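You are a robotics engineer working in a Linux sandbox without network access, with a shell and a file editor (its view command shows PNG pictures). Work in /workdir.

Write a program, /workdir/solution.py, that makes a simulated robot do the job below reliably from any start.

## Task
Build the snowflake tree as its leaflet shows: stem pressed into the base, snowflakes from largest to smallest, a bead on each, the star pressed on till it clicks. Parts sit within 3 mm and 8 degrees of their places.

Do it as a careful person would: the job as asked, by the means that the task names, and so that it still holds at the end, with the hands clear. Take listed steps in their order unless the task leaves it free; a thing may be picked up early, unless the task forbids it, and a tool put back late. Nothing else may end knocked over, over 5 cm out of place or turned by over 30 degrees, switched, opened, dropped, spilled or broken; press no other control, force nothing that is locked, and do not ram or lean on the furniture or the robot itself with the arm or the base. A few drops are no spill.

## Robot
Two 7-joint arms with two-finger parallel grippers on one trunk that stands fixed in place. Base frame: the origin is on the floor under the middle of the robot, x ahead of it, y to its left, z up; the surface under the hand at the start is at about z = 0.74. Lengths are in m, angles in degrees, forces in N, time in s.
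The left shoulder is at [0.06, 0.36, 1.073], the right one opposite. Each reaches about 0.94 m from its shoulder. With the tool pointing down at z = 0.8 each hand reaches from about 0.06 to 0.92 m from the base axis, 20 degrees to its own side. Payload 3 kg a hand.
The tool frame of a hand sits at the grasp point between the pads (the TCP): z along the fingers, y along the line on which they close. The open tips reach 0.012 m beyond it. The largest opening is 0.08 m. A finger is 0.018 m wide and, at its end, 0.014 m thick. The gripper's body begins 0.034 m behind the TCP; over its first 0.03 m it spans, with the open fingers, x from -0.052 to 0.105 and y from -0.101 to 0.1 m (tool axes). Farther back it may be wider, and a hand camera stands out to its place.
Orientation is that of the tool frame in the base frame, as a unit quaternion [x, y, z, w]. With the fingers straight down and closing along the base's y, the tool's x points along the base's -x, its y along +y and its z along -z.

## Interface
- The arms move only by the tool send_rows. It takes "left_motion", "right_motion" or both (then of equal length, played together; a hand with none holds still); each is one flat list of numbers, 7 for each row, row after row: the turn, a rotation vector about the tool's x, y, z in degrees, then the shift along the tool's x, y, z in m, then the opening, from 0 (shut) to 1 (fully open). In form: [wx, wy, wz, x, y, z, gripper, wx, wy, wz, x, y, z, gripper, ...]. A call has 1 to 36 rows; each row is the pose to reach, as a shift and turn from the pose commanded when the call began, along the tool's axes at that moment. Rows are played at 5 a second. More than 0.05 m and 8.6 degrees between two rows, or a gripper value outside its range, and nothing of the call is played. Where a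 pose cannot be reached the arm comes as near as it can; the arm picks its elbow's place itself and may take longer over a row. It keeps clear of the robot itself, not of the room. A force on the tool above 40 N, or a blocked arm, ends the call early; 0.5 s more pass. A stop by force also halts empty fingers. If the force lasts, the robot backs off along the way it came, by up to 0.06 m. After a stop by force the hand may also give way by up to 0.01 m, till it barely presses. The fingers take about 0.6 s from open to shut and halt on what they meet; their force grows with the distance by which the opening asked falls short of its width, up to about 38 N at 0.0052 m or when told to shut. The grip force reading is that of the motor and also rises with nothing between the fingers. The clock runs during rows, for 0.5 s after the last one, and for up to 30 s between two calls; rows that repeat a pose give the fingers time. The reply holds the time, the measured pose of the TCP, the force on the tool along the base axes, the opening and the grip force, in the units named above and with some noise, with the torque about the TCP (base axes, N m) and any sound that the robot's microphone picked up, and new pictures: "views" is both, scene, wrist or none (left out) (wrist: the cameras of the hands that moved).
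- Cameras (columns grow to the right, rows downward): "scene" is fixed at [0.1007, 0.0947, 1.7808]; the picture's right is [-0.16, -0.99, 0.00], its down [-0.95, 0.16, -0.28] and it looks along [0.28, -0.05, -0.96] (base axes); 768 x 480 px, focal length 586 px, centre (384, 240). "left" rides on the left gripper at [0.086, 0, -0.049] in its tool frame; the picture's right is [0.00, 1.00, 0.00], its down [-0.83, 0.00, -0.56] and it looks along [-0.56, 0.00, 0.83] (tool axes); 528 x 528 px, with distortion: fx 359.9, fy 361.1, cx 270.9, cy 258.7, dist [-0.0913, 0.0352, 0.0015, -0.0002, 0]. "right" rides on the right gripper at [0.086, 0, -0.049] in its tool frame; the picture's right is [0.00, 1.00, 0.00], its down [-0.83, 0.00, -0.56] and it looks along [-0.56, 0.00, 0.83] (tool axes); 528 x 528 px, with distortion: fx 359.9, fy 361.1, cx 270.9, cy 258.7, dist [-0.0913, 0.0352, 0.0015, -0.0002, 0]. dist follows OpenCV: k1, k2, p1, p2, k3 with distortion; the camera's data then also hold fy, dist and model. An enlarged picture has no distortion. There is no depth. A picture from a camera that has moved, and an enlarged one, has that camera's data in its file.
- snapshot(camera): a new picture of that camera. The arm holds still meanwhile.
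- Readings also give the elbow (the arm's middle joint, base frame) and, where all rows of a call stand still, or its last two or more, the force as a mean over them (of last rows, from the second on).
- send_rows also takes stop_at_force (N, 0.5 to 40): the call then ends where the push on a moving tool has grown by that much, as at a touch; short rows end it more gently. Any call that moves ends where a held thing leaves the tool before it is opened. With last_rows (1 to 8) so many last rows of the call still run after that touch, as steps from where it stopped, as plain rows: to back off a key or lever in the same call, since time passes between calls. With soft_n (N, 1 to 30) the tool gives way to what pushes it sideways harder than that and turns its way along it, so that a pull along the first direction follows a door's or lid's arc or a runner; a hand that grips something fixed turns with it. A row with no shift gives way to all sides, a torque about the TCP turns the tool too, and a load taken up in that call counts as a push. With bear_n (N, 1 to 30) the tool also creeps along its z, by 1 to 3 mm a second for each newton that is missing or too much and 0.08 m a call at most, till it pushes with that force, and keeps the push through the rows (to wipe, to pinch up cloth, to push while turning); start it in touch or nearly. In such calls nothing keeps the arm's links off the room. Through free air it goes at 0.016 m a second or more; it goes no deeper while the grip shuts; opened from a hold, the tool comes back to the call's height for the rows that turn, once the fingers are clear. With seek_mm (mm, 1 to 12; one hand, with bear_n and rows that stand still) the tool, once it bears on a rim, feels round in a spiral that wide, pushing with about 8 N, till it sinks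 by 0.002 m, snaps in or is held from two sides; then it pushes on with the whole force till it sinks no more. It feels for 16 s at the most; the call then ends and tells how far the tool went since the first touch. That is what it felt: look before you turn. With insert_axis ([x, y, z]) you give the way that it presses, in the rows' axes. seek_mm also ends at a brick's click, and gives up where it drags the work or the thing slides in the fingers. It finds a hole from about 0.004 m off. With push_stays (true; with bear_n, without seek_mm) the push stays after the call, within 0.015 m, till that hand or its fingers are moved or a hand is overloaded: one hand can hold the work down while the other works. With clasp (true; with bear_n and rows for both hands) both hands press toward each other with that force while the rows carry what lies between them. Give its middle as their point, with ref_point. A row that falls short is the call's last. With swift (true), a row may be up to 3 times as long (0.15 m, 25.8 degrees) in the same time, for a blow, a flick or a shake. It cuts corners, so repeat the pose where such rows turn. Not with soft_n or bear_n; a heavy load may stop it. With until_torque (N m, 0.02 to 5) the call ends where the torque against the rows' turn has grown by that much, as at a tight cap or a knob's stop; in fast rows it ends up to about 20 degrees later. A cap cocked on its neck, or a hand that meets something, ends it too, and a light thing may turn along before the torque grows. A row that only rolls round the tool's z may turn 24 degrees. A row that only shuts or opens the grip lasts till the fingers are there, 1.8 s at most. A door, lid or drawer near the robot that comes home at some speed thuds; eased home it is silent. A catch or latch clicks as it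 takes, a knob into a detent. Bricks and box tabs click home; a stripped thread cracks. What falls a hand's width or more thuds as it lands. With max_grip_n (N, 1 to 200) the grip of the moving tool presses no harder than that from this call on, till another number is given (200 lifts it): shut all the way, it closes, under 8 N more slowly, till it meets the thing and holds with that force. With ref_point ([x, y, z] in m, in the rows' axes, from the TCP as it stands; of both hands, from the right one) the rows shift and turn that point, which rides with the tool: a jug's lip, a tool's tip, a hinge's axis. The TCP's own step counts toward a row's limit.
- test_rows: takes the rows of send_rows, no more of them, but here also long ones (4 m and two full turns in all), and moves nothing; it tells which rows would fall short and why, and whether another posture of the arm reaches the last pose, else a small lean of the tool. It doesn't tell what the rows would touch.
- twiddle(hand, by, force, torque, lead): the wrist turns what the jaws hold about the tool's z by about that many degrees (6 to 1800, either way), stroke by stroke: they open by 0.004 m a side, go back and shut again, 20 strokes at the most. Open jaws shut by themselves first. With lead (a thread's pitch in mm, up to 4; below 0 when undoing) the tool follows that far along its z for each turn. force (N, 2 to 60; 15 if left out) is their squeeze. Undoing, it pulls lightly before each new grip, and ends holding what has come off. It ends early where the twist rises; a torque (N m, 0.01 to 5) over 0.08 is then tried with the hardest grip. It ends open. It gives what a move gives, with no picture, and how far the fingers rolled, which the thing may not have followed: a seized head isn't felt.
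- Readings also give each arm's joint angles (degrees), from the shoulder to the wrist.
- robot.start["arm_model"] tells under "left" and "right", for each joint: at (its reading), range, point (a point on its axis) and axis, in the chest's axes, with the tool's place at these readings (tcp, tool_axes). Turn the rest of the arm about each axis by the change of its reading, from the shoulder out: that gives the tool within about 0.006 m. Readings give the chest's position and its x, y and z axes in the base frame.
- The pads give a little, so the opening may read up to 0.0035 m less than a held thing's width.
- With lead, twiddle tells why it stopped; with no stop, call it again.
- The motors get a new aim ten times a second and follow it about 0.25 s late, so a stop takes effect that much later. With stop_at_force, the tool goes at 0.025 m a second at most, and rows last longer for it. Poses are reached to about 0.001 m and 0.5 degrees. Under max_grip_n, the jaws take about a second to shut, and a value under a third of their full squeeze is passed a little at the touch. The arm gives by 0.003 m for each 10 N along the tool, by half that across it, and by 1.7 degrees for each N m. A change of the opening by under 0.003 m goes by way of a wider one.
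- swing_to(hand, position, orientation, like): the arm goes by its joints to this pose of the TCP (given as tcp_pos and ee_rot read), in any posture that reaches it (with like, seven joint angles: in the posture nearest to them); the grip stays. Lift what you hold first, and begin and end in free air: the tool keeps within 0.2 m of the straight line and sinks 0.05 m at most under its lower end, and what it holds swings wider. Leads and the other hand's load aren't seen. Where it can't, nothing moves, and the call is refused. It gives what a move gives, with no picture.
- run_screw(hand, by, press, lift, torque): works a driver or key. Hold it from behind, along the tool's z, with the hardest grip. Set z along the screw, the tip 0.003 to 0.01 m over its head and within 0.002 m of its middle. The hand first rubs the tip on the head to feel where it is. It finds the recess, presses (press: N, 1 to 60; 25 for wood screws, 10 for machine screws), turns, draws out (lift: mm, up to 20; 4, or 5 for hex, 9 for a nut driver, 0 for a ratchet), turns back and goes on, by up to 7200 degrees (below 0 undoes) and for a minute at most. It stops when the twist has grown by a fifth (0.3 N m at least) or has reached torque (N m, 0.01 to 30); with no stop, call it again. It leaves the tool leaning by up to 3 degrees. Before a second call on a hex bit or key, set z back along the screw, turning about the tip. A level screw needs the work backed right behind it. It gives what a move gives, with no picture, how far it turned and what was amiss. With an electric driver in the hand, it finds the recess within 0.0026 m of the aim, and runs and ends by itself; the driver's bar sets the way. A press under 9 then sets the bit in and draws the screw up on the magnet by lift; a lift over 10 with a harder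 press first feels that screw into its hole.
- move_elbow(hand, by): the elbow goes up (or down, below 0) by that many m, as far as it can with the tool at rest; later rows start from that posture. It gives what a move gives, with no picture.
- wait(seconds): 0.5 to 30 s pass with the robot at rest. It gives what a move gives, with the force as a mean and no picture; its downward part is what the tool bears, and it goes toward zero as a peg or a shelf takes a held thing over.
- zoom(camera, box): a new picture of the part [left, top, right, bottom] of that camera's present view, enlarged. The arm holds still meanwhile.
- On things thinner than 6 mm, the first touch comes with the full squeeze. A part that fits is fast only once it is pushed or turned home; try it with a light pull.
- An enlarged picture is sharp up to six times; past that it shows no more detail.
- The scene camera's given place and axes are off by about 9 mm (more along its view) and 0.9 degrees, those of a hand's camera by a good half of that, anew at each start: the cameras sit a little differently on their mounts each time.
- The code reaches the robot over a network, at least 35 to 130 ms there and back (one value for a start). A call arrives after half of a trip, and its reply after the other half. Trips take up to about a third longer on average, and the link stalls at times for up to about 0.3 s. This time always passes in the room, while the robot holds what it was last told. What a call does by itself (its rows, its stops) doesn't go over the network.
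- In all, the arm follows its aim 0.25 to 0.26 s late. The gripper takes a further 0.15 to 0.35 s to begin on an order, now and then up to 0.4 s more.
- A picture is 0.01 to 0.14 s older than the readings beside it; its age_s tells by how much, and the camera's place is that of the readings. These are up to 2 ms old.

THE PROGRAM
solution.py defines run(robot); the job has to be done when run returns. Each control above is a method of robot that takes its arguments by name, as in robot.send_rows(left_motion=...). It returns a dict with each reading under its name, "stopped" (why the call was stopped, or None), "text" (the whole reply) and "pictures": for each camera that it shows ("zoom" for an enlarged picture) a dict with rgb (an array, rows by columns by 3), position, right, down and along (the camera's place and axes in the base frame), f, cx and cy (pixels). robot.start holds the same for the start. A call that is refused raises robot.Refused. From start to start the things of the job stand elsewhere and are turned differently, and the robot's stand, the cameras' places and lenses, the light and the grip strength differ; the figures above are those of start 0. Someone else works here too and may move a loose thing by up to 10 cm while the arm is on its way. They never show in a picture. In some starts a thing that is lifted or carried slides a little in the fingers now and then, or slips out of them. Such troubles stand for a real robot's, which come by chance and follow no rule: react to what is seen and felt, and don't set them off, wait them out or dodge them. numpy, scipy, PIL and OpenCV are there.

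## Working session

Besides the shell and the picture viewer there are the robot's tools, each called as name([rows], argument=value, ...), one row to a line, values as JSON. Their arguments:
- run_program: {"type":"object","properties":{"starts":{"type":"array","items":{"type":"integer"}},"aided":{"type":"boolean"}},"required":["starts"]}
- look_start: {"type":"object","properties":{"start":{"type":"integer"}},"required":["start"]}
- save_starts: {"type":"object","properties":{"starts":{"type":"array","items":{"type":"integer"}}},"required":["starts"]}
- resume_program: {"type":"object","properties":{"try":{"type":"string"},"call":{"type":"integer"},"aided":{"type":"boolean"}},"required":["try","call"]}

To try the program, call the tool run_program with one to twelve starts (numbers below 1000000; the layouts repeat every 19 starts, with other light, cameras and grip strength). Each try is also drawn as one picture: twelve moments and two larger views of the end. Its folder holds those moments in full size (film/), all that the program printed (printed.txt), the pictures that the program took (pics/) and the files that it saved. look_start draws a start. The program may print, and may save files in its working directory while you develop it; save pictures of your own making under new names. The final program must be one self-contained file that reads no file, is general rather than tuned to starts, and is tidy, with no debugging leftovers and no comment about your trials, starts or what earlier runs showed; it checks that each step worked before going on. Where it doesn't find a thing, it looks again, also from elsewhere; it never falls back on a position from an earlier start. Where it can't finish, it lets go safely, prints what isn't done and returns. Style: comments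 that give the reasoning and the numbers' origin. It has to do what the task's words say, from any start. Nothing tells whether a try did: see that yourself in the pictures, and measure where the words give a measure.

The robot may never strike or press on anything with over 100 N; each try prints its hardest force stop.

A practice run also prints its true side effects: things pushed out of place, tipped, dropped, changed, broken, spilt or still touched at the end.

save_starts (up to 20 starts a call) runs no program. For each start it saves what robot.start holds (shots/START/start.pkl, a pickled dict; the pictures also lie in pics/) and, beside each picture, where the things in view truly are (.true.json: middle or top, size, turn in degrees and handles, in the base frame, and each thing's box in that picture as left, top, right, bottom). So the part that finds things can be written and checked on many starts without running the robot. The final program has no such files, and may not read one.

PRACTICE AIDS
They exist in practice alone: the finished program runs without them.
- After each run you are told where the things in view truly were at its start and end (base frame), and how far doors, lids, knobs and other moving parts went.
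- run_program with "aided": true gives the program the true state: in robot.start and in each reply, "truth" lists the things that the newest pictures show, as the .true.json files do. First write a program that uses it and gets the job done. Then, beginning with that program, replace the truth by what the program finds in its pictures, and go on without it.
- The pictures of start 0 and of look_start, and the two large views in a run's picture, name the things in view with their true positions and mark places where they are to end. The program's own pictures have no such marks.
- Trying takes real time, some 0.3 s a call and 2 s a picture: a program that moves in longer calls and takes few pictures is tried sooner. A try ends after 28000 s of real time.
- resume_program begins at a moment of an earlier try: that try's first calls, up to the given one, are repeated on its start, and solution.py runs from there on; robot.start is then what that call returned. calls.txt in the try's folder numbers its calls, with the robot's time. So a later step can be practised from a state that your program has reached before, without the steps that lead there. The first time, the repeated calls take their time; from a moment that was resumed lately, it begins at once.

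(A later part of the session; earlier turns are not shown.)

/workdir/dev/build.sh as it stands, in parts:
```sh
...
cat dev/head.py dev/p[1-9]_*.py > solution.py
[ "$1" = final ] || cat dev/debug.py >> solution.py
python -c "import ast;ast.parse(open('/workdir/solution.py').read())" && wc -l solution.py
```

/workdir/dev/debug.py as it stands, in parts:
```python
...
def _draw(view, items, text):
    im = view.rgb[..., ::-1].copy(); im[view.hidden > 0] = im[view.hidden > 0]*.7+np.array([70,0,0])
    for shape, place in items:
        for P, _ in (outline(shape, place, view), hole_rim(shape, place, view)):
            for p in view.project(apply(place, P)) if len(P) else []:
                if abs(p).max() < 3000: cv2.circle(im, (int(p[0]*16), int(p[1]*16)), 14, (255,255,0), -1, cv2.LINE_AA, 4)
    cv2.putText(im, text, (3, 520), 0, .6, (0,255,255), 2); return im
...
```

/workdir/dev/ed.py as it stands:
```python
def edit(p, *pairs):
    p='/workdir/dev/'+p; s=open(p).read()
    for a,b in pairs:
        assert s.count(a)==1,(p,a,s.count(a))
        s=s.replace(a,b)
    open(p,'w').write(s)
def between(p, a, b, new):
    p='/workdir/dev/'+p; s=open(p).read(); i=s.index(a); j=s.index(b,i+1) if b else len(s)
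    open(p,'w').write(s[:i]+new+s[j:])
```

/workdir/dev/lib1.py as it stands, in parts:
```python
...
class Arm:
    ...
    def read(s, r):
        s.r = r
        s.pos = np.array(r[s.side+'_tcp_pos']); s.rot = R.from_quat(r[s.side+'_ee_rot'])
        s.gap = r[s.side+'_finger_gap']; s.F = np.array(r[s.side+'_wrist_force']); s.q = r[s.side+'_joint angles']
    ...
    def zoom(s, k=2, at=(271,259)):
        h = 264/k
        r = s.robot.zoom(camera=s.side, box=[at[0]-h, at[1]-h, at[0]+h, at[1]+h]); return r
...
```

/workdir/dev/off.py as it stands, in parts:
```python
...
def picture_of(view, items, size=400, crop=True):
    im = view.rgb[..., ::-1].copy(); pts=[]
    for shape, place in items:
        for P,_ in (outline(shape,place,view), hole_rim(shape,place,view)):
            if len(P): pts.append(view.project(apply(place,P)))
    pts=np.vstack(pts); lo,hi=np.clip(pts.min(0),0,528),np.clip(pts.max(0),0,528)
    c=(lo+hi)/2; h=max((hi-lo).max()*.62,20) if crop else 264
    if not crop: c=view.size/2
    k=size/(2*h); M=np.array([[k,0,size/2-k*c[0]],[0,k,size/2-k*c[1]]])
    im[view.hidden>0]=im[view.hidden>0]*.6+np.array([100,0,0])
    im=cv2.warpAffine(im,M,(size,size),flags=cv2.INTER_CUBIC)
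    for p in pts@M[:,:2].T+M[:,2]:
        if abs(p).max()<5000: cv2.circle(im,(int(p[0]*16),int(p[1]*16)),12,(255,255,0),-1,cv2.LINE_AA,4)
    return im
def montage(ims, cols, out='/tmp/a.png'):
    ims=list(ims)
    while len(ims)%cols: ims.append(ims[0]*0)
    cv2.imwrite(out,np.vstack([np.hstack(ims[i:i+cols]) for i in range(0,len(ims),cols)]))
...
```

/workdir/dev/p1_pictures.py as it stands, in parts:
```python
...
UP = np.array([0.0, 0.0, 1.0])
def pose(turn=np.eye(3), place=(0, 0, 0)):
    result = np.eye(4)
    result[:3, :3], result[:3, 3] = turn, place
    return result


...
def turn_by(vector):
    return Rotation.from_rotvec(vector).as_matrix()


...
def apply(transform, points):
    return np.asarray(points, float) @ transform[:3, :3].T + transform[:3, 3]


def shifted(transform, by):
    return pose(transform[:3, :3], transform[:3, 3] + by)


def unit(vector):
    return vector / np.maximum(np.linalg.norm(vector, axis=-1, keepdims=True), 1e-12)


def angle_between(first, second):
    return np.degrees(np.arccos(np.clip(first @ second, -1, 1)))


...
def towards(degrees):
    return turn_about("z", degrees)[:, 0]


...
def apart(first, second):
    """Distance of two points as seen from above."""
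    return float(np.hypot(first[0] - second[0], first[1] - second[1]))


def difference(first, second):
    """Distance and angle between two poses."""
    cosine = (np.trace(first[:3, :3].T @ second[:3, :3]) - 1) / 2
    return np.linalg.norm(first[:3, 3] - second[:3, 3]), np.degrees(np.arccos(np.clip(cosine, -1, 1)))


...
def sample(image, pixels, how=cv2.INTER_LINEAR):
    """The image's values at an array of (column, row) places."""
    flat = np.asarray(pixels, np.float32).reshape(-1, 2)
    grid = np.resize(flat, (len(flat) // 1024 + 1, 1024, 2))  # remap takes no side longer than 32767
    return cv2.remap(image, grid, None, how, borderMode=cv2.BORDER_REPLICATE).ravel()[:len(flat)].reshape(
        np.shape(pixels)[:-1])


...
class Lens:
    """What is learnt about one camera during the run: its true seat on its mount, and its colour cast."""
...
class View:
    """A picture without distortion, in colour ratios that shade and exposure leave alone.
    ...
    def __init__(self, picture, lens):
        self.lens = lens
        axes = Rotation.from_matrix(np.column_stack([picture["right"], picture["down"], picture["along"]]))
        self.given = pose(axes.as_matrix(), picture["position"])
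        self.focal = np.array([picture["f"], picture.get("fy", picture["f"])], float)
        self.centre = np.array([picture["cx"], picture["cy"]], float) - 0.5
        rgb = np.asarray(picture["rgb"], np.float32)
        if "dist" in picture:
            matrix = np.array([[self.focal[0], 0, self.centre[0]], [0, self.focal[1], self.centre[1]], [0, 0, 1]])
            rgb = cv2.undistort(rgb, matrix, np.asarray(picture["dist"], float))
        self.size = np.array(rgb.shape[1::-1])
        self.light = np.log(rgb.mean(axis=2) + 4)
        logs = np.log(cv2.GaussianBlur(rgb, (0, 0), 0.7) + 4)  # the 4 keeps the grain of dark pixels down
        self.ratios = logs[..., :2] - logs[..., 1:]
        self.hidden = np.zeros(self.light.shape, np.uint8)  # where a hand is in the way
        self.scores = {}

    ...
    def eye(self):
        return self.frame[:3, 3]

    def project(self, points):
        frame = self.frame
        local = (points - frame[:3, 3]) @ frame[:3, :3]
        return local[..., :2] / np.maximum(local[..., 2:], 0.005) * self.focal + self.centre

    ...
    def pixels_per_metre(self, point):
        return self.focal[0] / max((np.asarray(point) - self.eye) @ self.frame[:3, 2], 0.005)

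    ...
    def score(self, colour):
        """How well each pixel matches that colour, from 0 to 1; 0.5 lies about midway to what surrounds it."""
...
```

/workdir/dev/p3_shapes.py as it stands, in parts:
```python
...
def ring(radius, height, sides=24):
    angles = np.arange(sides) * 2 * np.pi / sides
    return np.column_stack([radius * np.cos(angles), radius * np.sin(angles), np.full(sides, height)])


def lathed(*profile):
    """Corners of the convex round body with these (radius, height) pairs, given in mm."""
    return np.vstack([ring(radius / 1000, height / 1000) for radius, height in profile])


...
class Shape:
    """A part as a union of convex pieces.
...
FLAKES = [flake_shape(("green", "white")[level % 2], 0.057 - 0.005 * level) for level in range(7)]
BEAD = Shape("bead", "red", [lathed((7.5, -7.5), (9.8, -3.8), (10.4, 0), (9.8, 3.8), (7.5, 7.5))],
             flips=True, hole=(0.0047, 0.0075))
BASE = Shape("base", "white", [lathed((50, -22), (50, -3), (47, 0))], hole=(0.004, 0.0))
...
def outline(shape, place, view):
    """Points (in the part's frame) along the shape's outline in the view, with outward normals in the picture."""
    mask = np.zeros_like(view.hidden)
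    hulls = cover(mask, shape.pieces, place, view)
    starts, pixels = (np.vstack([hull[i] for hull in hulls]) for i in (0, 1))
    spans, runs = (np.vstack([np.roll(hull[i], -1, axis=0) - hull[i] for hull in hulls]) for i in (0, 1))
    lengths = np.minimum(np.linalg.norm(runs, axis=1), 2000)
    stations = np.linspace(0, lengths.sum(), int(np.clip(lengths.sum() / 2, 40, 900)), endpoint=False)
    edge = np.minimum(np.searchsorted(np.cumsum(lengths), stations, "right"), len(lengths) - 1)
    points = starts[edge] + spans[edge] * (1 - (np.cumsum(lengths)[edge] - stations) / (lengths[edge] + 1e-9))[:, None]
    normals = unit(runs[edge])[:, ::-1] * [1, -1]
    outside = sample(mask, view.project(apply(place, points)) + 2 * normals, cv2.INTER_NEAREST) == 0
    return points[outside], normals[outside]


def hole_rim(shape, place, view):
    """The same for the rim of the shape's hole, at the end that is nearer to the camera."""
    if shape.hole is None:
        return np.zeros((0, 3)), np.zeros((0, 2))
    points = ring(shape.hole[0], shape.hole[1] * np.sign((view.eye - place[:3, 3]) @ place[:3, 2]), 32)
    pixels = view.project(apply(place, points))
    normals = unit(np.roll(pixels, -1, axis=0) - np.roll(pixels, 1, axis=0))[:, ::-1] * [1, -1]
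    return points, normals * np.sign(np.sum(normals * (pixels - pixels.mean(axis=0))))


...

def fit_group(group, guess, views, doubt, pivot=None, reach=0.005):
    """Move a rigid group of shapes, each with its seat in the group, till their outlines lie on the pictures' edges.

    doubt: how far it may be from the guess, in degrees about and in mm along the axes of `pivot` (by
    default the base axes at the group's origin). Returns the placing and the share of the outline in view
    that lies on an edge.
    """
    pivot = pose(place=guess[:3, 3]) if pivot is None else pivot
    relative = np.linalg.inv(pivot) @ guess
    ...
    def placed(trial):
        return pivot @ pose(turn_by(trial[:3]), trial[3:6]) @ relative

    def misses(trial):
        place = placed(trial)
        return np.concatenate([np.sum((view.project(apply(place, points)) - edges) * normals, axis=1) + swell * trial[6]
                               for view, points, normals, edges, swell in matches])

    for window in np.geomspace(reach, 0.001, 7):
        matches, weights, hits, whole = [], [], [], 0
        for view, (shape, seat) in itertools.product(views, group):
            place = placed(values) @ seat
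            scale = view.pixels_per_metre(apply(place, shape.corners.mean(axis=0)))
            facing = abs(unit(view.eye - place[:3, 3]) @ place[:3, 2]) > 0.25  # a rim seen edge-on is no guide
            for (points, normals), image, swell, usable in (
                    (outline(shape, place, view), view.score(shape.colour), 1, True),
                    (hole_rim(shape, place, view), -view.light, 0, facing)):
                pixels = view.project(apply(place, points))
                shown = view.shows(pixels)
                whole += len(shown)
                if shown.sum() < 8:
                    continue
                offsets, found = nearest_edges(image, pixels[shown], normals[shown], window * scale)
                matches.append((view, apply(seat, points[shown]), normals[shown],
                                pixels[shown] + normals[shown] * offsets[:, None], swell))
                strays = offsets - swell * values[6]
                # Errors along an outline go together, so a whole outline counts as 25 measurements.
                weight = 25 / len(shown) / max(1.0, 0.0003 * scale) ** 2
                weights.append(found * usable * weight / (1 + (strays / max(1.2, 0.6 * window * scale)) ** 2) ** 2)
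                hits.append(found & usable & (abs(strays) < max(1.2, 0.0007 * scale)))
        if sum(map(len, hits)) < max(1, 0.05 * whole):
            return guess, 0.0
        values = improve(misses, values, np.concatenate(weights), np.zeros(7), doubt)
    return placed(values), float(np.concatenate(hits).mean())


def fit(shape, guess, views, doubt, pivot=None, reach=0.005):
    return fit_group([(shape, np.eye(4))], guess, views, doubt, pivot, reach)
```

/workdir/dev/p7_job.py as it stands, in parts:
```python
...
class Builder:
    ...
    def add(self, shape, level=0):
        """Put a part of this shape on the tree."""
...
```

```bash
cd /workdir && python - <<'E'
exec(open('dev/ed.py').read())
edit('p3_shapes.py',('''    points = ring(shape.hole[0], shape.hole[1] * np.sign((view.eye - place[:3, 3]) @ place[:3, 2]), 32)
''','''    radius, height = shape.hole
    count = int(np.clip(4 * radius * view.pixels_per_metre(place[:3, 3]), 28, 400))
    points = ring(radius, height * np.sign((view.eye - place[:3, 3]) @ place[:3, 2]), count)
'''),
('''    return points[outside], normals[outside]
''','''    facing = unit(view.eye - place[:3, 3]) @ place[:3, 2]
    if shape is BEAD and abs(facing) < 0.85 and lengths.sum() > 200:
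        outside &= points[:, 2] * np.sign(facing) < 0.006  # from near by and aslant, its flat end is a mirror
    return points[outside], normals[outside]
'''))
E
cat > dev/t14.py <<'E'
exec(open('/workdir/dev/off.py').read())
import pickle
def load_view(d):
    rgb=cv2.imdecode(d['jpg'],1); L=Lens(); L.cast=d['cast']; F=d['frame']
    v=View(dict(rgb=rgb,right=F[:3,0],down=F[:3,1],along=F[:3,2],position=F[:3,3],f=d['focal'][0],fy=d['focal'][1],cx=d['centre'][0]+.5,cy=d['centre'][1]+.5),L)
    v.hidden=np.unpackbits(d['hidden'])[:v.light.size].reshape(v.light.shape); return v
def cases(who,kind,runs='*'):
    seen=set()
    for f in sorted(glob.glob(f'runs/{runs}/d*.pkl')):
        d=pickle.load(open(f,'rb')); key=d['views'][0]['frame'].tobytes()
        if d['who']==who and d['kind']==kind and key not in seen:
            seen.add(key); d['file']=f; d['V']=[load_view(v) for v in d['views']]
            T=[t for t in d['truth'] if kind in t['name']]; d['true']=min(T,key=lambda t:np.linalg.norm(t['centre']-d['guess'][:3,3])) if T else None
            yield d
if __name__=='__main__' and 't14' in sys.argv[0]:
  rng=np.random.default_rng(0); ims=[]
  for d in cases('inspect_load','bead'):
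    t=d['true']
    if t['tilt']>5: continue
    T=pose(place=t['centre']); pv=d['pivot']; out=[]
    for k,(ang,sh) in enumerate([(0,0),(0,2),(0,-2),(12,1),(-12,1),(25,2),(-25,-2),(0,4),(0,-4)]):
        g=shifted(pose(turn_by(pv[:3,1]*np.radians(ang)),T[:3,3]),pv[:3,:3]@np.array([.83,0,.56])*sh/1e3)
        res=[]
        for a in (0,20,-20):
            for reach in (.002,.005):
                g2=pose(turn_by(pv[:3,1]*np.radians(a))@g[:3,:3],g[:3,3])
                p,q=fit(BEAD,g2,d['V'],[3,8,5,1.5,1,1.5],pose(pv[:3,:3],g[:3,3]),reach); res.append((q-.003*difference(p,g)[1],q,p))
        _,q,p=max(res,key=lambda r:r[0]); out.append('%.1f/%.0f/%.2f'%(apart(p[:3,3],T[:3,3])*1e3,angle_between(p[:3,2],UP),q))
        if k==0: ims.append(picture_of(d['V'][0],[(BEAD,p)],250))
    print(d['file'][-20:-4],t['tilt'],*out)
  montage(ims,6)
E
time python dev/t14.py
```

```text
/014_start0/d018 3 1.6/1/0.80 1.5/1/0.80 1.8/1/0.79 1.6/1/0.80 1.6/1/0.79 1.5/1/0.79 1.8/2/0.79 1.4/1/0.80 1.9/1/0.80
/014_start0/d019 4 0.9/2/0.83 0.8/2/0.83 1.0/2/0.83 0.8/2/0.83 0.9/2/0.83 0.8/2/0.83 1.0/2/0.83 0.7/2/0.83 1.1/2/0.82
/014_start0/d020 4 0.4/1/0.82 0.3/1/0.82 0.6/1/0.82 0.4/1/0.82 0.4/1/0.82 0.3/1/0.82 0.5/1/0.82 0.3/1/0.82 0.6/1/0.82
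/014_start0/d021 4 0.7/1/0.82 0.6/1/0.82 0.8/2/0.82 0.7/1/0.82 0.7/1/0.82 0.6/1/0.82 0.8/2/0.82 0.5/1/0.82 0.9/2/0.82
/014_start0/d034 0 3.4/8/0.93 0.5/2/0.98 2.9/8/0.92 3.4/7/0.92 3.5/9/0.92 3.6/8/0.92 3.1/8/0.93 0.5/2/0.99 2.9/8/0.93
/014_start0/d037 1 0.9/2/0.96 0.9/1/0.96 3.2/7/0.89 0.9/1/0.97 0.9/1/0.97 0.9/1/0.96 0.9/2/0.97 3.3/6/0.90 2.9/7/0.89
/014_start0/d039 1 0.2/1/0.96 0.3/1/0.95 1.3/4/0.85 0.2/1/0.96 0.4/2/0.96 0.3/1/0.96 0.1/2/0.96 0.7/2/0.91 0.2/0/0.96
/014_start0/d055 0 4.7/17/0.95 4.3/18/0.96 4.9/16/0.96 4.6/18/0.95 4.5/18/0.95 4.3/18/0.96 4.9/15/0.94 4.1/18/0.96 5.1/17/0.95
/014_start0/d057 0 1.2/1/0.70 4.8/19/0.86 5.3/19/0.89 3.6/10/0.72 1.3/1/0.70 1.3/1/0.70 1.1/2/0.71 1.4/1/0.70 1.1/1/0.72
/014_start0/d058 1 1.0/1/0.69 1.3/2/0.69 1.1/2/0.69 1.3/2/0.69 1.3/2/0.69 4.4/15/0.77 1.2/2/0.70 1.4/1/0.68 0.7/1/0.69
/014_start0/d071 2 3.6/9/0.89 0.5/4/0.97 3.4/9/0.90 3.6/9/0.89 0.4/4/0.97 3.6/9/0.88 3.4/9/0.90 0.6/3/0.97 3.3/9/0.89
/014_start0/d074 2 3.7/6/0.82 0.8/1/0.92 3.5/7/0.83 3.9/6/0.82 3.9/7/0.82 3.8/6/0.83 3.6/7/0.83 0.9/1/0.92 3.4/7/0.83
/014_start0/d085 2 0.5/0/1.00 0.6/0/1.00 0.3/0/1.00 0.5/1/1.00 0.5/0/1.00 0.6/1/1.00 0.4/0/1.00 0.7/0/1.00 0.2/0/1.00
real	0m38.738s
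user	0m37.999s
sys	0m0.396s
```

View /tmp/a.png

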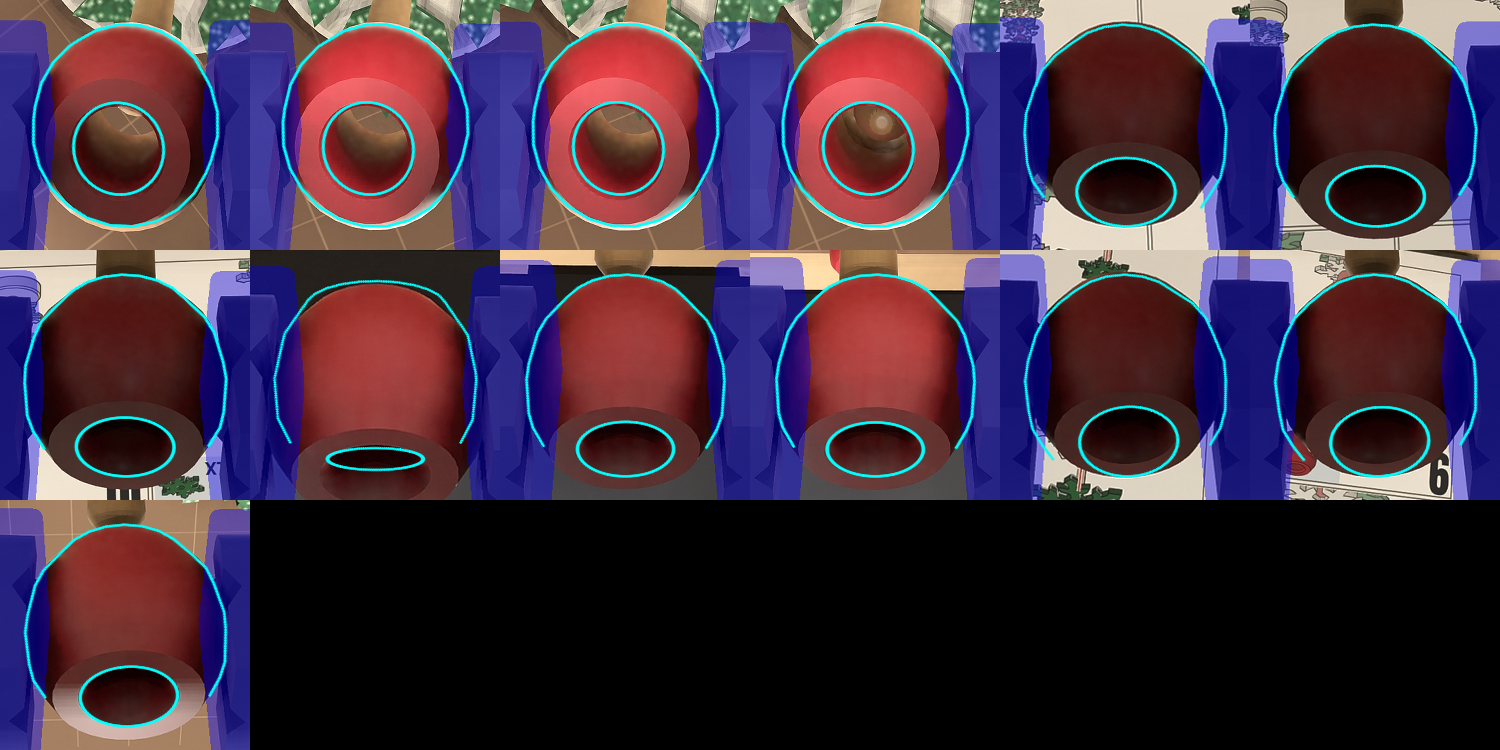

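```bash
cd /workdir && python - <<'E'
exec(open('dev/ed.py').read())
edit('p1_pictures.py',('''    return cv2.remap(image, grid, None, how, borderMode=cv2.BORDER_REPLICATE).ravel()[:len(flat)].reshape(
        np.shape(pixels)[:-1])
''','''    values = cv2.remap(image, grid, None, how, borderMode=cv2.BORDER_REPLICATE)
    return values.reshape(-1, *image.shape[2:])[:len(flat)].reshape(np.shape(pixels)[:-1] + image.shape[2:])
'''),
('''        logs = np.log(cv2.GaussianBlur(rgb, (0, 0), 0.7) + 4)  # the 4 keeps the grain of dark pixels down
        self.ratios = logs[..., :2] - logs[..., 1:]
''','''        self.logs = np.log(cv2.GaussianBlur(rgb, (0, 0), 0.7) + 4)  # the 4 keeps the grain of dark pixels down
        self.ratios = self.logs[..., :2] - self.logs[..., 1:]
'''))
edit('p3_shapes.py',('''    facing = unit(view.eye - place[:3, 3]) @ place[:3, 2]
    if shape is BEAD and abs(facing) < 0.85 and lengths.sum() > 200:
        outside &= points[:, 2] * np.sign(facing) < 0.006  # from near by and aslant, its flat end is a mirror
''',''),
('''BEAD = Shape("bead", "red", [lathed((7.5, -7.5), (9.8, -3.8), (10.4, 0), (9.8, 3.8), (7.5, 7.5))],
             flips=True, hole=(0.0047, 0.0075))''','''# A bead is a ball of 21 mm, cut flat to 15 mm.
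BEAD = Shape("bead", "red", [lathed(*((np.sqrt(10.5 ** 2 - z ** 2), z) for z in np.linspace(-7.5, 7.5, 7)))],
             flips=True, hole=(0.00475, 0.0075))'''))
between('p3_shapes.py','def hole_rim(','def fit_group(','''def rim(radius, height, place, view):
    """The same for a circle round the part's axis."""
    points = ring(radius, height, int(np.clip(3 * radius * view.pixels_per_metre(place[:3, 3]), 28, 300)))
    pixels = view.project(apply(place, points))
    normals = unit(np.roll(pixels, -1, axis=0) - np.roll(pixels, 1, axis=0))[:, ::-1] * [1, -1]
    return points, normals * np.sign(np.sum(normals * (pixels - pixels.mean(axis=0))))


def contours(shape, place, view):
    """The lines that the shape should show: their points and normals, and the image that has an edge there."""
    points, normals = outline(shape, place, view)
    if shape.hole is None:
        return [(points, normals, view.score(shape.colour))]
    facing = unit(view.eye - place[:3, 3]) @ place[:3, 2]
    radius, height = shape.hole[0], shape.hole[1] * np.sign(facing)
    if shape is BEAD and view.pixels_per_metre(place[:3, 3]) > 4000:
        # From near by, a bead's glossy end mirrors things of any colour; but both its rims are plain to see.
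        ball = abs(points[:, 2] - height) > 0.001
        return [(points[ball], normals[ball], view.score(shape.colour)),
                (*rim(radius, height, place, view), view.logs), (*rim(0.00735, height, place, view), view.logs)]
    # A hole is darker than its rim. Seen edge-on it is no guide, and counts as not found.
    return [(points, normals, view.score(shape.colour)),
            (*rim(radius, height, place, view), -view.light * (abs(facing) > 0.25))]


def nearest_edges(image, pixels, normals, reach):
    """How far along each normal the image falls off, within `reach` pixels, and whether it does at all.

    In an image of several channels, any change counts as a fall.
    """
    step = max(reach / 12, 0.4)
    span = max(2, round(3 / step))  # an edge is about three pixels wide
    stations = (np.arange(25 + span) - 12 - span / 2) * step
    profiles = sample(image, pixels[:, None] + normals[:, None] * stations[:, None])
    falls, steps = profiles[:, :-span] - profiles[:, span:], -np.diff(profiles, axis=1)
    if image.ndim == 3:
        falls, steps = np.tanh(2 * np.linalg.norm(falls, axis=-1)), np.linalg.norm(steps, axis=-1)
    best = np.argmax(falls * (1 - 0.5 * np.linspace(-1, 1, 25) ** 2), axis=1)
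    window = best[:, None] + np.arange(span)
    steps = np.maximum(np.take_along_axis(steps, window, axis=1), 1e-6)
    return (steps * (stations[window] + step / 2)).sum(axis=1) / steps.sum(axis=1), falls[range(len(best)), best] > 0.3


''')
edit('p3_shapes.py',('''            facing = abs(unit(view.eye - place[:3, 3]) @ place[:3, 2]) > 0.25  # a rim seen edge-on is no guide
            for (points, normals), image, swell, usable in (
                    (outline(shape, place, view), view.score(shape.colour), 1, True),
                    (hole_rim(shape, place, view), -view.light, 0, facing)):
''','''            for (points, normals, image), swell in zip(contours(shape, place, view), (1, 0, 0)):
'''),('found * usable * weight','found * weight'),('found & usable & (abs(strays) < max(1.2, 0.0007 * scale))','found & (abs(strays) < max(1.2, 0.025 * shape.radius * scale, 0.0003 * scale))'))
edit('debug.py',("for P, _ in (outline(shape, place, view), hole_rim(shape, place, view)):","for P, _, _ in contours(shape, place, view):"))
edit('off.py',("for P,_ in (outline(shape,place,view), hole_rim(shape,place,view)):","for P,_,_ in contours(shape,place,view):"),("if len(P): pts.append(view.project(apply(place,P)))","if len(P): pts.append(view.project(apply(place,P[::1+len(P)//70])))"))
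edit('p3_shapes.py',('max(1.2, 0.025 * shape.radius * scale, 0.0003 * scale)','max(1.2, (0.0003 if shape is BEAD else 0.0007) * scale)'))
E
time python dev/t14.py
```

```text
/014_start0/d018 3 1.3/1/0.66 1.2/2/0.63 1.4/1/0.66 1.3/1/0.67 1.3/1/0.66 1.2/2/0.63 1.4/1/0.65 3.7/31/0.45 1.6/1/0.64
/014_start0/d019 4 0.7/2/0.82 0.7/3/0.81 0.8/3/0.82 0.7/3/0.82 0.7/3/0.82 0.7/3/0.80 0.8/3/0.82 0.6/2/0.75 0.8/2/0.82
/014_start0/d020 4 0.1/2/0.81 0.1/2/0.80 0.2/3/0.81 0.1/2/0.81 0.1/2/0.82 0.1/2/0.81 0.2/3/0.82 0.2/2/0.75 0.2/3/0.81
/014_start0/d021 4 0.5/3/0.81 0.5/2/0.80 0.6/3/0.82 0.5/2/0.81 0.5/2/0.81 0.5/2/0.80 0.6/3/0.82 0.4/2/0.75 0.6/3/0.81
/014_start0/d034 0 0.4/1/0.94 0.5/1/0.94 0.3/1/0.94 0.4/1/0.94 0.4/1/0.94 0.5/1/0.94 0.3/1/0.94 1.8/3/0.61 0.3/1/0.94
/014_start0/d037 1 0.9/0/0.92 0.9/0/0.91 0.8/0/0.92 0.9/0/0.92 0.9/0/0.92 0.9/0/0.92 0.8/0/0.91 1.9/15/0.39 0.8/0/0.91
/014_start0/d039 1 0.3/1/0.92 0.4/1/0.92 0.2/1/0.92 0.3/1/0.92 0.3/1/0.92 0.4/1/0.91 0.1/1/0.92 4.2/10/0.43 2.8/7/0.57
/014_start0/d055 0 1.4/1/1.00 2.0/5/0.70 1.2/1/0.99 1.4/1/0.99 1.4/1/0.99 2.0/6/0.70 1.2/1/0.99 2.8/22/0.44 1.5/7/0.77
/014_start0/d057 0 1.4/0/0.95 2.9/25/0.46 1.3/0/0.95 1.3/9/0.61 1.4/5/0.63 2.6/39/0.69 1.3/0/0.95 3.1/30/0.35 1.3/0/0.95
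/014_start0/d058 1 1.5/1/0.98 3.6/27/0.43 1.4/1/0.98 1.3/9/0.52 0.8/1/0.65 1.2/6/0.61 1.4/1/0.98 3.3/30/0.36 1.6/6/0.80
/014_start0/d071 2 0.3/3/0.95 0.5/2/0.95 0.3/3/0.86 0.4/2/0.95 0.4/2/0.95 0.5/2/0.94 0.2/3/0.94 0.5/2/0.94 3.9/2/0.34
/014_start0/d074 2 0.8/1/0.90 0.9/1/0.91 3.1/5/0.66 0.8/1/0.90 0.8/1/0.90 0.9/1/0.90 2.6/5/0.64 0.5/6/0.53 3.7/23/0.51
/014_start0/d085 2 0.3/2/0.98 0.5/2/0.98 0.3/1/0.98 0.4/1/0.98 0.4/2/0.98 0.5/2/0.98 0.2/1/0.98 2.5/7/0.72 3.4/31/0.80
real	0m39.261s
user	0m39.108s
sys	0m0.244s
```

View /tmp/a.png

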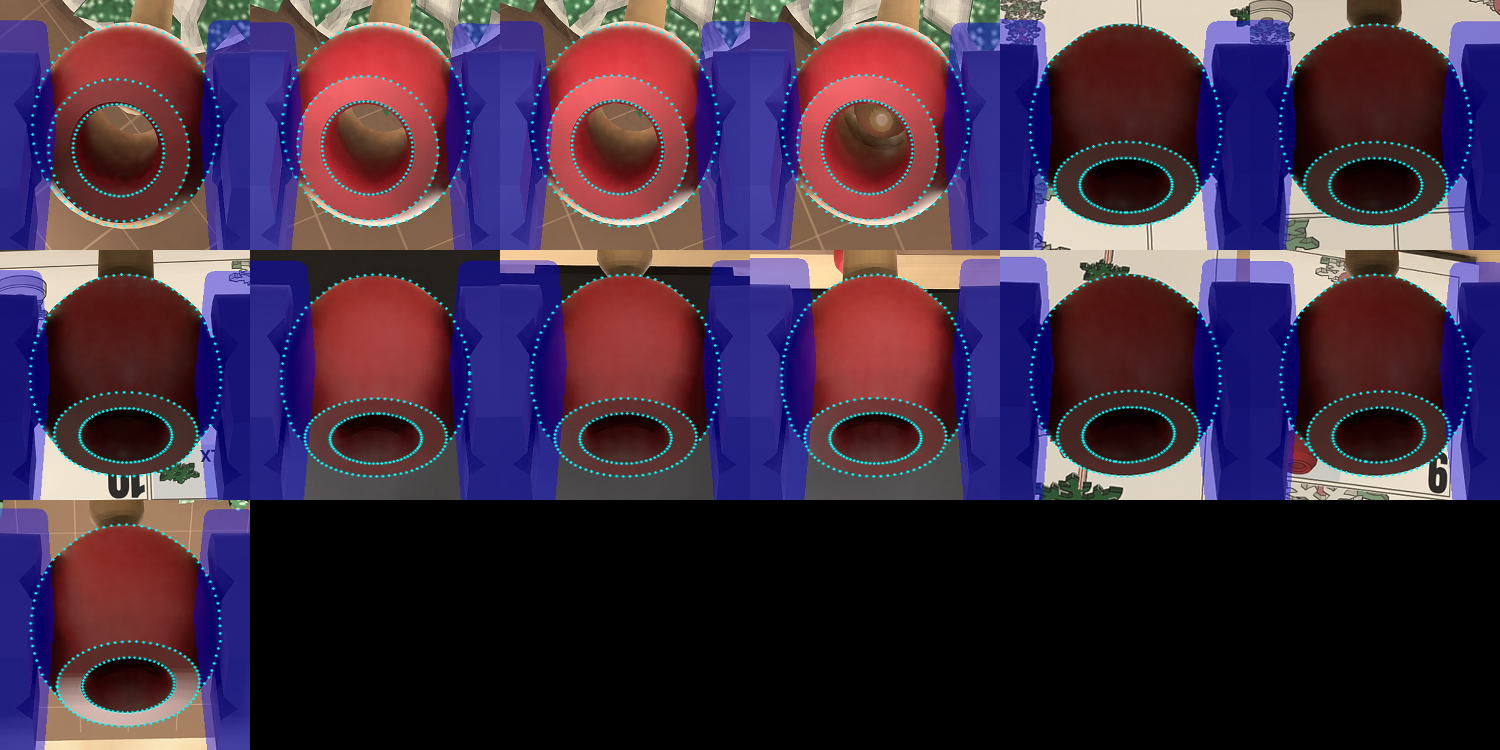

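```bash
cd /workdir && python - <<'E'
exec(open('dev/ed.py').read())
edit('p3_shapes.py',('''    for window in np.geomspace(reach, 0.001, 7):''','''    for window in np.geomspace(reach, 0.001, 7 + (group[0][0] is BEAD)):'''),
('''                if shown.sum() < 8:
''','''                # A bead's two rims, 2.6 mm apart, would be mixed up till its outline has placed it.
                if shown.sum() < 8 or (image.ndim == 3 and window > 0.002):
'''))
between('p3_shapes.py','def fit(shape',None,'''def fit(shape, guess, views, doubt, pivot=None, reach=0.005):
    return fit_group([(shape, np.eye(4))], guess, views, doubt, pivot, reach)


def fit_turned(group, guess, views, doubt, turns, pivot=None, reach=0.005):
    """The best fit from the guess and from these turns of it (degrees about the pivot's axes), likeliest first."""
    pivot = pose(place=guess[:3, 3]) if pivot is None else pivot
    best = guess, 0.0
    for turn in [(0, 0, 0), *turns]:
        start = pivot @ pose(turn_by(np.radians(turn))) @ np.linalg.inv(pivot) @ guess
        place, quality = fit_group(group, start, views, doubt, pivot, reach)
        if quality > best[1] + 0.04:
            best = place, quality
        if best[1] > 0.78:
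            break
    return best


def tilts(*angles):
    """Turns by these angles about six level axes."""
    return [towards(way) * angle for angle in angles for way in range(0, 360, 60)]


''')
E
python - <<'E'
s=open('/workdir/dev/t14.py').read()
i=s.index('        res=[]'); j=s.index("out.append(")
s=s[:i]+"        p,q=fit_turned([(BEAD,np.eye(4))],g,d['V'],[4,8,4,1.5,1,1.5],[(0,11*k,0) for k in (1,-1,2,-2,3,-3)],pose(pv[:3,:3],g[:3,3]),.006); "+s[j:]
open('/workdir/dev/t14.py','w').write(s)
E
time python dev/t14.py
```

```text
/014_start0/d018 3 1.4/2/0.66 1.2/1/0.66 1.4/2/0.66 1.3/1/0.67 1.3/1/0.62 1.3/1/0.62 1.5/1/0.66 1.2/2/0.64 1.6/1/0.57
/014_start0/d019 4 0.7/2/0.81 0.7/2/0.79 0.8/2/0.82 0.7/2/0.77 0.7/3/0.81 0.7/3/0.79 0.8/2/0.82 0.7/3/0.78 0.8/2/0.83
/014_start0/d020 4 0.1/2/0.80 0.1/2/0.79 0.1/2/0.82 0.1/2/0.77 0.1/2/0.79 0.1/2/0.79 0.1/2/0.81 0.1/2/0.77 0.2/2/0.82
/014_start0/d021 4 0.5/2/0.80 0.5/2/0.79 0.5/2/0.81 0.5/2/0.78 0.5/2/0.80 0.5/2/0.79 0.5/2/0.81 0.4/2/0.77 0.6/2/0.82
/014_start0/d034 0 0.4/1/0.94 0.5/1/0.94 0.3/1/0.94 0.4/1/0.94 0.4/1/0.94 0.5/1/0.94 0.3/1/0.94 0.6/1/0.94 0.3/1/0.93
/014_start0/d037 1 0.9/0/0.91 0.9/0/0.91 0.8/0/0.91 0.9/0/0.92 0.9/0/0.91 0.9/0/0.91 0.8/0/0.91 0.9/0/0.91 0.8/0/0.91
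/014_start0/d039 1 0.3/1/0.91 0.4/1/0.91 0.2/1/0.91 0.3/1/0.85 0.3/1/0.91 0.4/1/0.91 0.2/1/0.92 0.5/1/0.92 0.1/1/0.92
/014_start0/d055 0 1.3/1/0.99 1.5/1/0.99 1.2/1/0.99 1.4/0/0.79 1.4/1/0.99 1.5/1/0.99 1.2/1/0.99 1.6/0/0.99 1.1/1/0.99
/014_start0/d057 0 1.4/0/0.95 1.5/0/0.95 1.3/0/0.94 1.5/0/0.95 1.5/0/0.95 2.0/6/0.78 1.3/0/0.95 1.6/0/0.95 1.2/0/0.94
/014_start0/d058 1 1.5/1/0.98 1.6/1/0.98 1.4/1/0.98 1.5/1/0.98 1.5/1/0.98 2.0/6/0.79 1.4/1/0.98 1.7/1/0.98 1.3/1/0.98
/014_start0/d071 2 0.4/2/0.95 0.5/3/0.95 0.2/3/0.94 0.4/3/0.94 0.4/3/0.95 0.5/2/0.95 0.2/3/0.94 0.6/2/0.95 0.1/3/0.94
/014_start0/d074 2 0.8/1/0.90 0.9/1/0.90 0.7/1/0.90 0.8/1/0.83 0.8/1/0.90 0.9/1/0.90 0.7/1/0.90 1.0/1/0.90 0.6/1/0.90
/014_start0/d085 2 0.4/2/0.98 0.5/2/0.98 0.3/1/0.98 0.4/2/0.98 0.4/1/0.98 0.5/2/0.98 0.3/1/0.98 0.6/2/0.98 0.2/1/0.98
real	0m20.272s
user	0m20.050s
sys	0m0.344s
```

```bash
cd /workdir
cat > solution.py <<'E'
import time
def run(robot):
    t=time.time(); f=open('log.txt','w')
    def show(n,r): print(n,round(time.time()-t,1),r['time'],r['left_joint angles'],r['left_tcp_pos'],r['left_elbow'],r['stopped'],[l for l in r['text'].split('\n') if not l.startswith(('left_','right_','chest','time','truth'))],file=f,flush=True)
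    print('t0',t,file=f)
    r=robot.move_elbow(hand='left',by=-0.1); show('down',r)
    r=robot.move_elbow(hand='left',by=0.3); show('up',r)
    r=robot.move_elbow(hand='left',by=0.3); show('up',r)
    r=robot.move_elbow(hand='left',by=-0.15); show('down',r)
    r=robot.swing_to(hand='left',position=r['left_tcp_pos'],orientation=r['left_ee_rot'],like=robot.start['left_joint angles']); show('swing',r)
    r=robot.wait(seconds=20); show('wait',r)
    r=robot.snapshot(camera='left'); show('snap',r)
    r=robot.zoom(camera='left',box=[200,200,300,300]); show('zoom',r)
    r=robot.send_rows(left_motion=[0,0,0,0,0,0,1]*25); show('rows',r)
    print('t1',time.time(),file=f)
E
```

```text
(no output)
```

run_program(starts=[0,1,2,3], aided=true)

```text
start 0: the program crashed; ended at 33 s after 7 calls; force stops 0; side effects: none; picture: runs/015_start0/film.png
truly, at the start (base frame, m): huge green snowflake middle [0.535, 0.3, 0.766], turned -90.0 degrees; red wooden bead middle [0.337, 0.014, 0.759], turned -91.0 degrees; large white snowflake middle [0.54, -0.255, 0.766], turned -67.0 degrees; red wooden bead middle [0.293, -0.088, 0.759], turned 1.0 degrees; large green snowflake middle [0.39, 0.29, 0.766], turned -44.0 degrees; red wooden bead middle [0.409, -0.073, 0.759], turned 118.0 degrees; medium white snowflake middle [0.4, -0.25, 0.766], turned -21.0 degrees; red wooden bead middle [0.371, -0.124, 0.759], turned -174.0 degrees; medium green snowflake middle [0.55, 0.165, 0.766], turned 2.0 degrees; red wooden bead middle [0.358, 0.113, 0.759], turned -2.0 degrees; small white snowflake middle [0.555, -0.125, 0.766], turned 25.0 degrees; red wooden bead middle [0.295, 0.019, 0.759], turned 50.0 degrees; small green snowflake middle [0.44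, 0.17, 0.766], turned 48.0 degrees; red wooden bead middle [0.299, 0.097, 0.759], turned 59.0 degrees; tree stem middle [0.45, -0.13, 0.845], turned -90.0 degrees; gold star topper middle [0.335, -0.175, 0.783], turned -90.0 degrees
truly, at the end (base frame, m): huge green snowflake middle [0.535, 0.3, 0.766], turned -90.0 degrees; red wooden bead middle [0.337, 0.014, 0.759], turned -91.0 degrees; large white snowflake middle [0.54, -0.255, 0.766], turned -67.0 degrees; red wooden bead middle [0.293, -0.088, 0.759], turned 1.0 degrees; large green snowflake middle [0.39, 0.29, 0.766], turned -44.0 degrees; red wooden bead middle [0.409, -0.073, 0.759], turned 118.0 degrees; medium white snowflake middle [0.4, -0.25, 0.766], turned -21.0 degrees; red wooden bead middle [0.371, -0.124, 0.759], turned -174.0 degrees; medium green snowflake middle [0.55, 0.165, 0.766], turned 2.0 degrees; red wooden bead middle [0.358, 0.113, 0.759], turned -2.0 degrees; small white snowflake middle [0.555, -0.125, 0.766], turned 25.0 degrees; red wooden bead middle [0.295, 0.019, 0.759], turned 50.0 degrees; small green snowflake middle [0.44, 0.17, 0.766], turned 48.0 degrees; red wooden bead middle [0.299, 0.097, 0.759], turned 59.0 degrees; tree stem middle [0.45, -0.13, 0.845], turned -90.0 degrees; gold star topper middle [0.335, -0.175, 0.783], turned -90.0 degrees
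Traceback (most recent call last):
  File "solution.py", line 12, in run
    r=robot.snapshot(camera='left'); show('snap',r)
                                     ~~~~^^^^^^^^^^
  File "solution.py", line 4, in show
    def show(n,r): print(n,round(time.time()-t,1),r['time'],r['left_joint angles'],r['left_tcp_pos'],r['left_elbow'],r['stopped'],[l for l in r['text'].split('\n') if not l.startswith(('left_','right_','chest','time','truth'))],file=f,flush=True)
                                                  ~^^^^^^^^
KeyError: 'time'

start 1: the program crashed; ended at 33 s after 7 calls; force stops 0; side effects: none; picture: runs/015_start1/film.png
truly, at the start (base frame, m): huge green snowflake middle [0.735, 0.15, 0.766], turned -90.0 degrees; red wooden bead middle [0.608, -0.054, 0.759], turned 2.0 degrees; large white snowflake middle [0.74, -0.405, 0.766], turned -67.0 degrees; red wooden bead middle [0.851, -0.133, 0.747], turned 5.0 degrees; large green snowflake middle [0.59, 0.14, 0.766], turned -44.0 degrees; red wooden bead middle [0.461, -0.153, 0.747], turned 46.0 degrees; medium white snowflake middle [0.6, -0.4, 0.766], turned -21.0 degrees; red wooden bead middle [0.581, -0.204, 0.759], turned -37.0 degrees; medium green snowflake middle [0.75, 0.015, 0.766], turned 2.0 degrees; red wooden bead middle [0.521, 0.048, 0.759], turned -21.0 degrees; small white snowflake middle [0.755, -0.275, 0.766], turned 25.0 degrees; red wooden bead middle [0.639, -0.529, 0.747], turned 108.0 degrees; small green snowflake middle [0.64, 0.02, 0.766], turned 48.0 degrees; red wooden bead middle [0.502, -0.25, 0.759], turned -80.0 degrees; tree stem middle [0.65, -0.28, 0.845], turned -90.0 degrees; gold star topper middle [0.535, -0.325, 0.783], turned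 -90.0 degrees
truly, at the end (base frame, m): huge green snowflake middle [0.735, 0.15, 0.766], turned -90.0 degrees; red wooden bead middle [0.608, -0.054, 0.759], turned 2.0 degrees; large white snowflake middle [0.74, -0.405, 0.766], turned -67.0 degrees; red wooden bead middle [0.851, -0.133, 0.747], turned 5.0 degrees; large green snowflake middle [0.59, 0.14, 0.766], turned -44.0 degrees; red wooden bead middle [0.461, -0.153, 0.747], turned 46.0 degrees; medium white snowflake middle [0.6, -0.4, 0.766], turned -21.0 degrees; red wooden bead middle [0.581, -0.204, 0.759], turned -37.0 degrees; medium green snowflake middle [0.75, 0.015, 0.766], turned 2.0 degrees; red wooden bead middle [0.521, 0.048, 0.759], turned -21.0 degrees; small white snowflake middle [0.755, -0.275, 0.766], turned 25.0 degrees; red wooden bead middle [0.639, -0.529, 0.747], turned 108.0 degrees; small green snowflake middle [0.64, 0.02, 0.766], turned 48.0 degrees; red wooden bead middle [0.502, -0.25, 0.759], turned -80.0 degrees; tree stem middle [0.65, -0.28, 0.845], turned -90.0 degrees; gold star topper middle [0.535, -0.325, 0.783], turned -90.0 degrees
Traceback (most recent call last):
  File "solution.py", line 12, in run
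    r=robot.snapshot(camera='left'); show('snap',r)
                                     ~~~~^^^^^^^^^^
  File "solution.py", line 4, in show
    def show(n,r): print(n,round(time.time()-t,1),r['time'],r['left_joint angles'],r['left_tcp_pos'],r['left_elbow'],r['stopped'],[l for l in r['text'].split('\n') if not l.startswith(('left_','right_','chest','time','truth'))],file=f,flush=True)
                                                  ~^^^^^^^^
KeyError: 'time'

start 2: the program crashed; ended at 32 s after 7 calls; force stops 0; side effects: none; picture: runs/015_start2/film.png
truly, at the start (base frame, m): huge green snowflake middle [0.685, 0.25, 0.766], turned -90.0 degrees; red wooden bead middle [0.778, 0.244, 0.747], turned 43.0 degrees; large white snowflake middle [0.69, -0.305, 0.766], turned -67.0 degrees; red wooden bead middle [0.45, 0.013, 0.759], turned 151.0 degrees; large green snowflake middle [0.54, 0.24, 0.766], turned -44.0 degrees; red wooden bead middle [0.442, -0.204, 0.759], turned 137.0 degrees; medium white snowflake middle [0.55, -0.3, 0.766], turned -21.0 degrees; red wooden bead middle [0.531, 0.008, 0.759], turned -172.0 degrees; medium green snowflake middle [0.7, 0.115, 0.766], turned 2.0 degrees; red wooden bead middle [0.53, 0.075, 0.759], turned -81.0 degrees; small white snowflake middle [0.705, -0.175, 0.766], turned 25.0 degrees; red wooden bead middle [0.412, 0.165, 0.747], turned -88.0 degrees; small green snowflake middle [0.59, 0.12, 0.766], turned 48.0 degrees; red wooden bead middle [0.734, -0.021, 0.759], turned -86.0 degrees; tree stem middle [0.6, -0.18, 0.845], turned -90.0 degrees; gold star topper middle [0.485, -0.225, 0.783], turned -90.0 degrees
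truly, at the end (base frame, m): huge green snowflake middle [0.685, 0.25, 0.766], turned -90.0 degrees; red wooden bead middle [0.778, 0.244, 0.747], turned 43.0 degrees; large white snowflake middle [0.69, -0.305, 0.766], turned -67.0 degrees; red wooden bead middle [0.45, 0.013, 0.759], turned 151.0 degrees; large green snowflake middle [0.54, 0.24, 0.766], turned -44.0 degrees; red wooden bead middle [0.442, -0.204, 0.759], turned 137.0 degrees; medium white snowflake middle [0.55, -0.3, 0.766], turned -21.0 degrees; red wooden bead middle [0.531, 0.008, 0.759], turned -172.0 degrees; medium green snowflake middle [0.7, 0.115, 0.766], turned 2.0 degrees; red wooden bead middle [0.53, 0.075, 0.759], turned -81.0 degrees; small white snowflake middle [0.705, -0.175, 0.766], turned 25.0 degrees; red wooden bead middle [0.412, 0.165, 0.747], turned -88.0 degrees; small green snowflake middle [0.59, 0.12, 0.766], turned 48.0 degrees; red wooden bead middle [0.734, -0.021, 0.759], turned -86.0 degrees; tree stem middle [0.6, -0.18, 0.845], turned -90.0 degrees; gold star topper middle [0.485, -0.225, 0.783], turned -90.0 degrees
Traceback (most recent call last):
  File "solution.py", line 12, in run
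    r=robot.snapshot(camera='left'); show('snap',r)
                                     ~~~~^^^^^^^^^^
  File "solution.py", line 4, in show
    def show(n,r): print(n,round(time.time()-t,1),r['time'],r['left_joint angles'],r['left_tcp_pos'],r['left_elbow'],r['stopped'],[l for l in r['text'].split('\n') if not l.startswith(('left_','right_','chest','time','truth'))],file=f,flush=True)
                                                  ~^^^^^^^^
KeyError: 'time'

start 3: the program crashed; ended at 33 s after 7 calls; force stops 0; side effects: none; picture: runs/015_start3/film.png
truly, at the start (base frame, m): huge green snowflake middle [0.785, 0.3, 0.766], turned -90.0 degrees; red wooden bead middle [0.576, 0.139, 0.759], turned 175.0 degrees; large white snowflake middle [0.79, -0.255, 0.766], turned -67.0 degrees; red wooden bead middle [0.582, -0.066, 0.759], turned 32.0 degrees; large green snowflake middle [0.64, 0.29, 0.766], turned -44.0 degrees; red wooden bead middle [0.611, 0.033, 0.759], turned 34.0 degrees; medium white snowflake middle [0.65, -0.25, 0.766], turned -21.0 degrees; red wooden bead middle [0.633, -0.116, 0.759], turned 102.0 degrees; medium green snowflake middle [0.8, 0.165, 0.766], turned 2.0 degrees; red wooden bead middle [0.515, -0.024, 0.747], turned 33.0 degrees; small white snowflake middle [0.805, -0.125, 0.766], turned 25.0 degrees; red wooden bead middle [0.524, 0.139, 0.747], turned -105.0 degrees; small green snowflake middle [0.69, 0.17, 0.766], turned 48.0 degrees; red wooden bead middle [0.543, -0.105, 0.759], turned -107.0 degrees; tree stem middle [0.7, -0.13, 0.845], turned -90.0 degrees; gold star topper middle [0.585, -0.175, 0.783], turned -90.0 degrees
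truly, at the end (base frame, m): huge green snowflake middle [0.785, 0.3, 0.766], turned -90.0 degrees; red wooden bead middle [0.576, 0.139, 0.759], turned 175.0 degrees; large white snowflake middle [0.79, -0.255, 0.766], turned -67.0 degrees; red wooden bead middle [0.582, -0.066, 0.759], turned 32.0 degrees; large green snowflake middle [0.64, 0.29, 0.766], turned -44.0 degrees; red wooden bead middle [0.611, 0.033, 0.759], turned 34.0 degrees; medium white snowflake middle [0.65, -0.25, 0.766], turned -21.0 degrees; red wooden bead middle [0.633, -0.116, 0.759], turned 102.0 degrees; medium green snowflake middle [0.8, 0.165, 0.766], turned 2.0 degrees; red wooden bead middle [0.515, -0.024, 0.747], turned 33.0 degrees; small white snowflake middle [0.805, -0.125, 0.766], turned 25.0 degrees; red wooden bead middle [0.524, 0.139, 0.747], turned -105.0 degrees; small green snowflake middle [0.69, 0.17, 0.766], turned 48.0 degrees; red wooden bead middle [0.543, -0.105, 0.759], turned -107.0 degrees; tree stem middle [0.7, -0.13, 0.845], turned -90.0 degrees; gold star topper middle [0.585, -0.175, 0.783], turned -90.0 degrees
Traceback (most recent call last):
  File "solution.py", line 12, in run
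    r=robot.snapshot(camera='left'); show('snap',r)
                                     ~~~~^^^^^^^^^^
  File "solution.py", line 4, in show
    def show(n,r): print(n,round(time.time()-t,1),r['time'],r['left_joint angles'],r['left_tcp_pos'],r['left_elbow'],r['stopped'],[l for l in r['text'].split('\n') if not l.startswith(('left_','right_','chest','time','truth'))],file=f,flush=True)
                                                  ~^^^^^^^^
KeyError: 'time'
```

```bash
cd /workdir; cat runs/015_start0/log.txt | cut -c1-330; grep "^t[01]" runs/015_start*/log.txt
```

```text
t0 1797889481.4351814
down 1.6 2.5 [-71.6, -49.1, 64.6, 128.5, 43.7, 81.2, -25.9] [0.5163, 0.2887, 1.0996] [0.0632, 0.1304, 1.3082] None []
up 3.2 4.9 [-1.3, -16.2, 9.5, 131.8, 2.9, 64.3, 6.6] [0.5162, 0.2891, 1.0994] [0.0493, 0.345, 1.4021] None ['left hand out of reach, approached as far as the arm can: row 1']
up 3.9 5.9 [-1.4, -16.2, 9.5, 131.8, 3.0, 64.2, 6.5] [0.5161, 0.2888, 1.0994] [0.0493, 0.345, 1.4021] None ['left hand out of reach, approached as far as the arm can: row 1']
down 6.3 8.5 [-79.3, -62.1, 65.1, 127.1, 53.3, 90.8, -33.0] [0.5162, 0.2887, 1.0992] [0.0877, 0.0879, 1.252] None []
swing 9.0 11.7 [3.4, -16.1, 5.2, 131.8, 1.6, 64.3, 7.9] [0.5159, 0.2882, 1.0994] [0.05, 0.3547, 1.3976] None []
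wait 20.4 32.3 [3.3, -16.1, 5.2, 131.8, 1.7, 64.3, 7.8] [0.5157, 0.2885, 1.0996] [0.05, 0.3547, 1.3976] None []
runs/015_start0/log.txt:t0 1797889481.4351814
runs/015_start1/log.txt:t0 1797889481.4670105
runs/015_start2/log.txt:t0 1797889481.457786
runs/015_start3/log.txt:t0 1797889481.3736403
```

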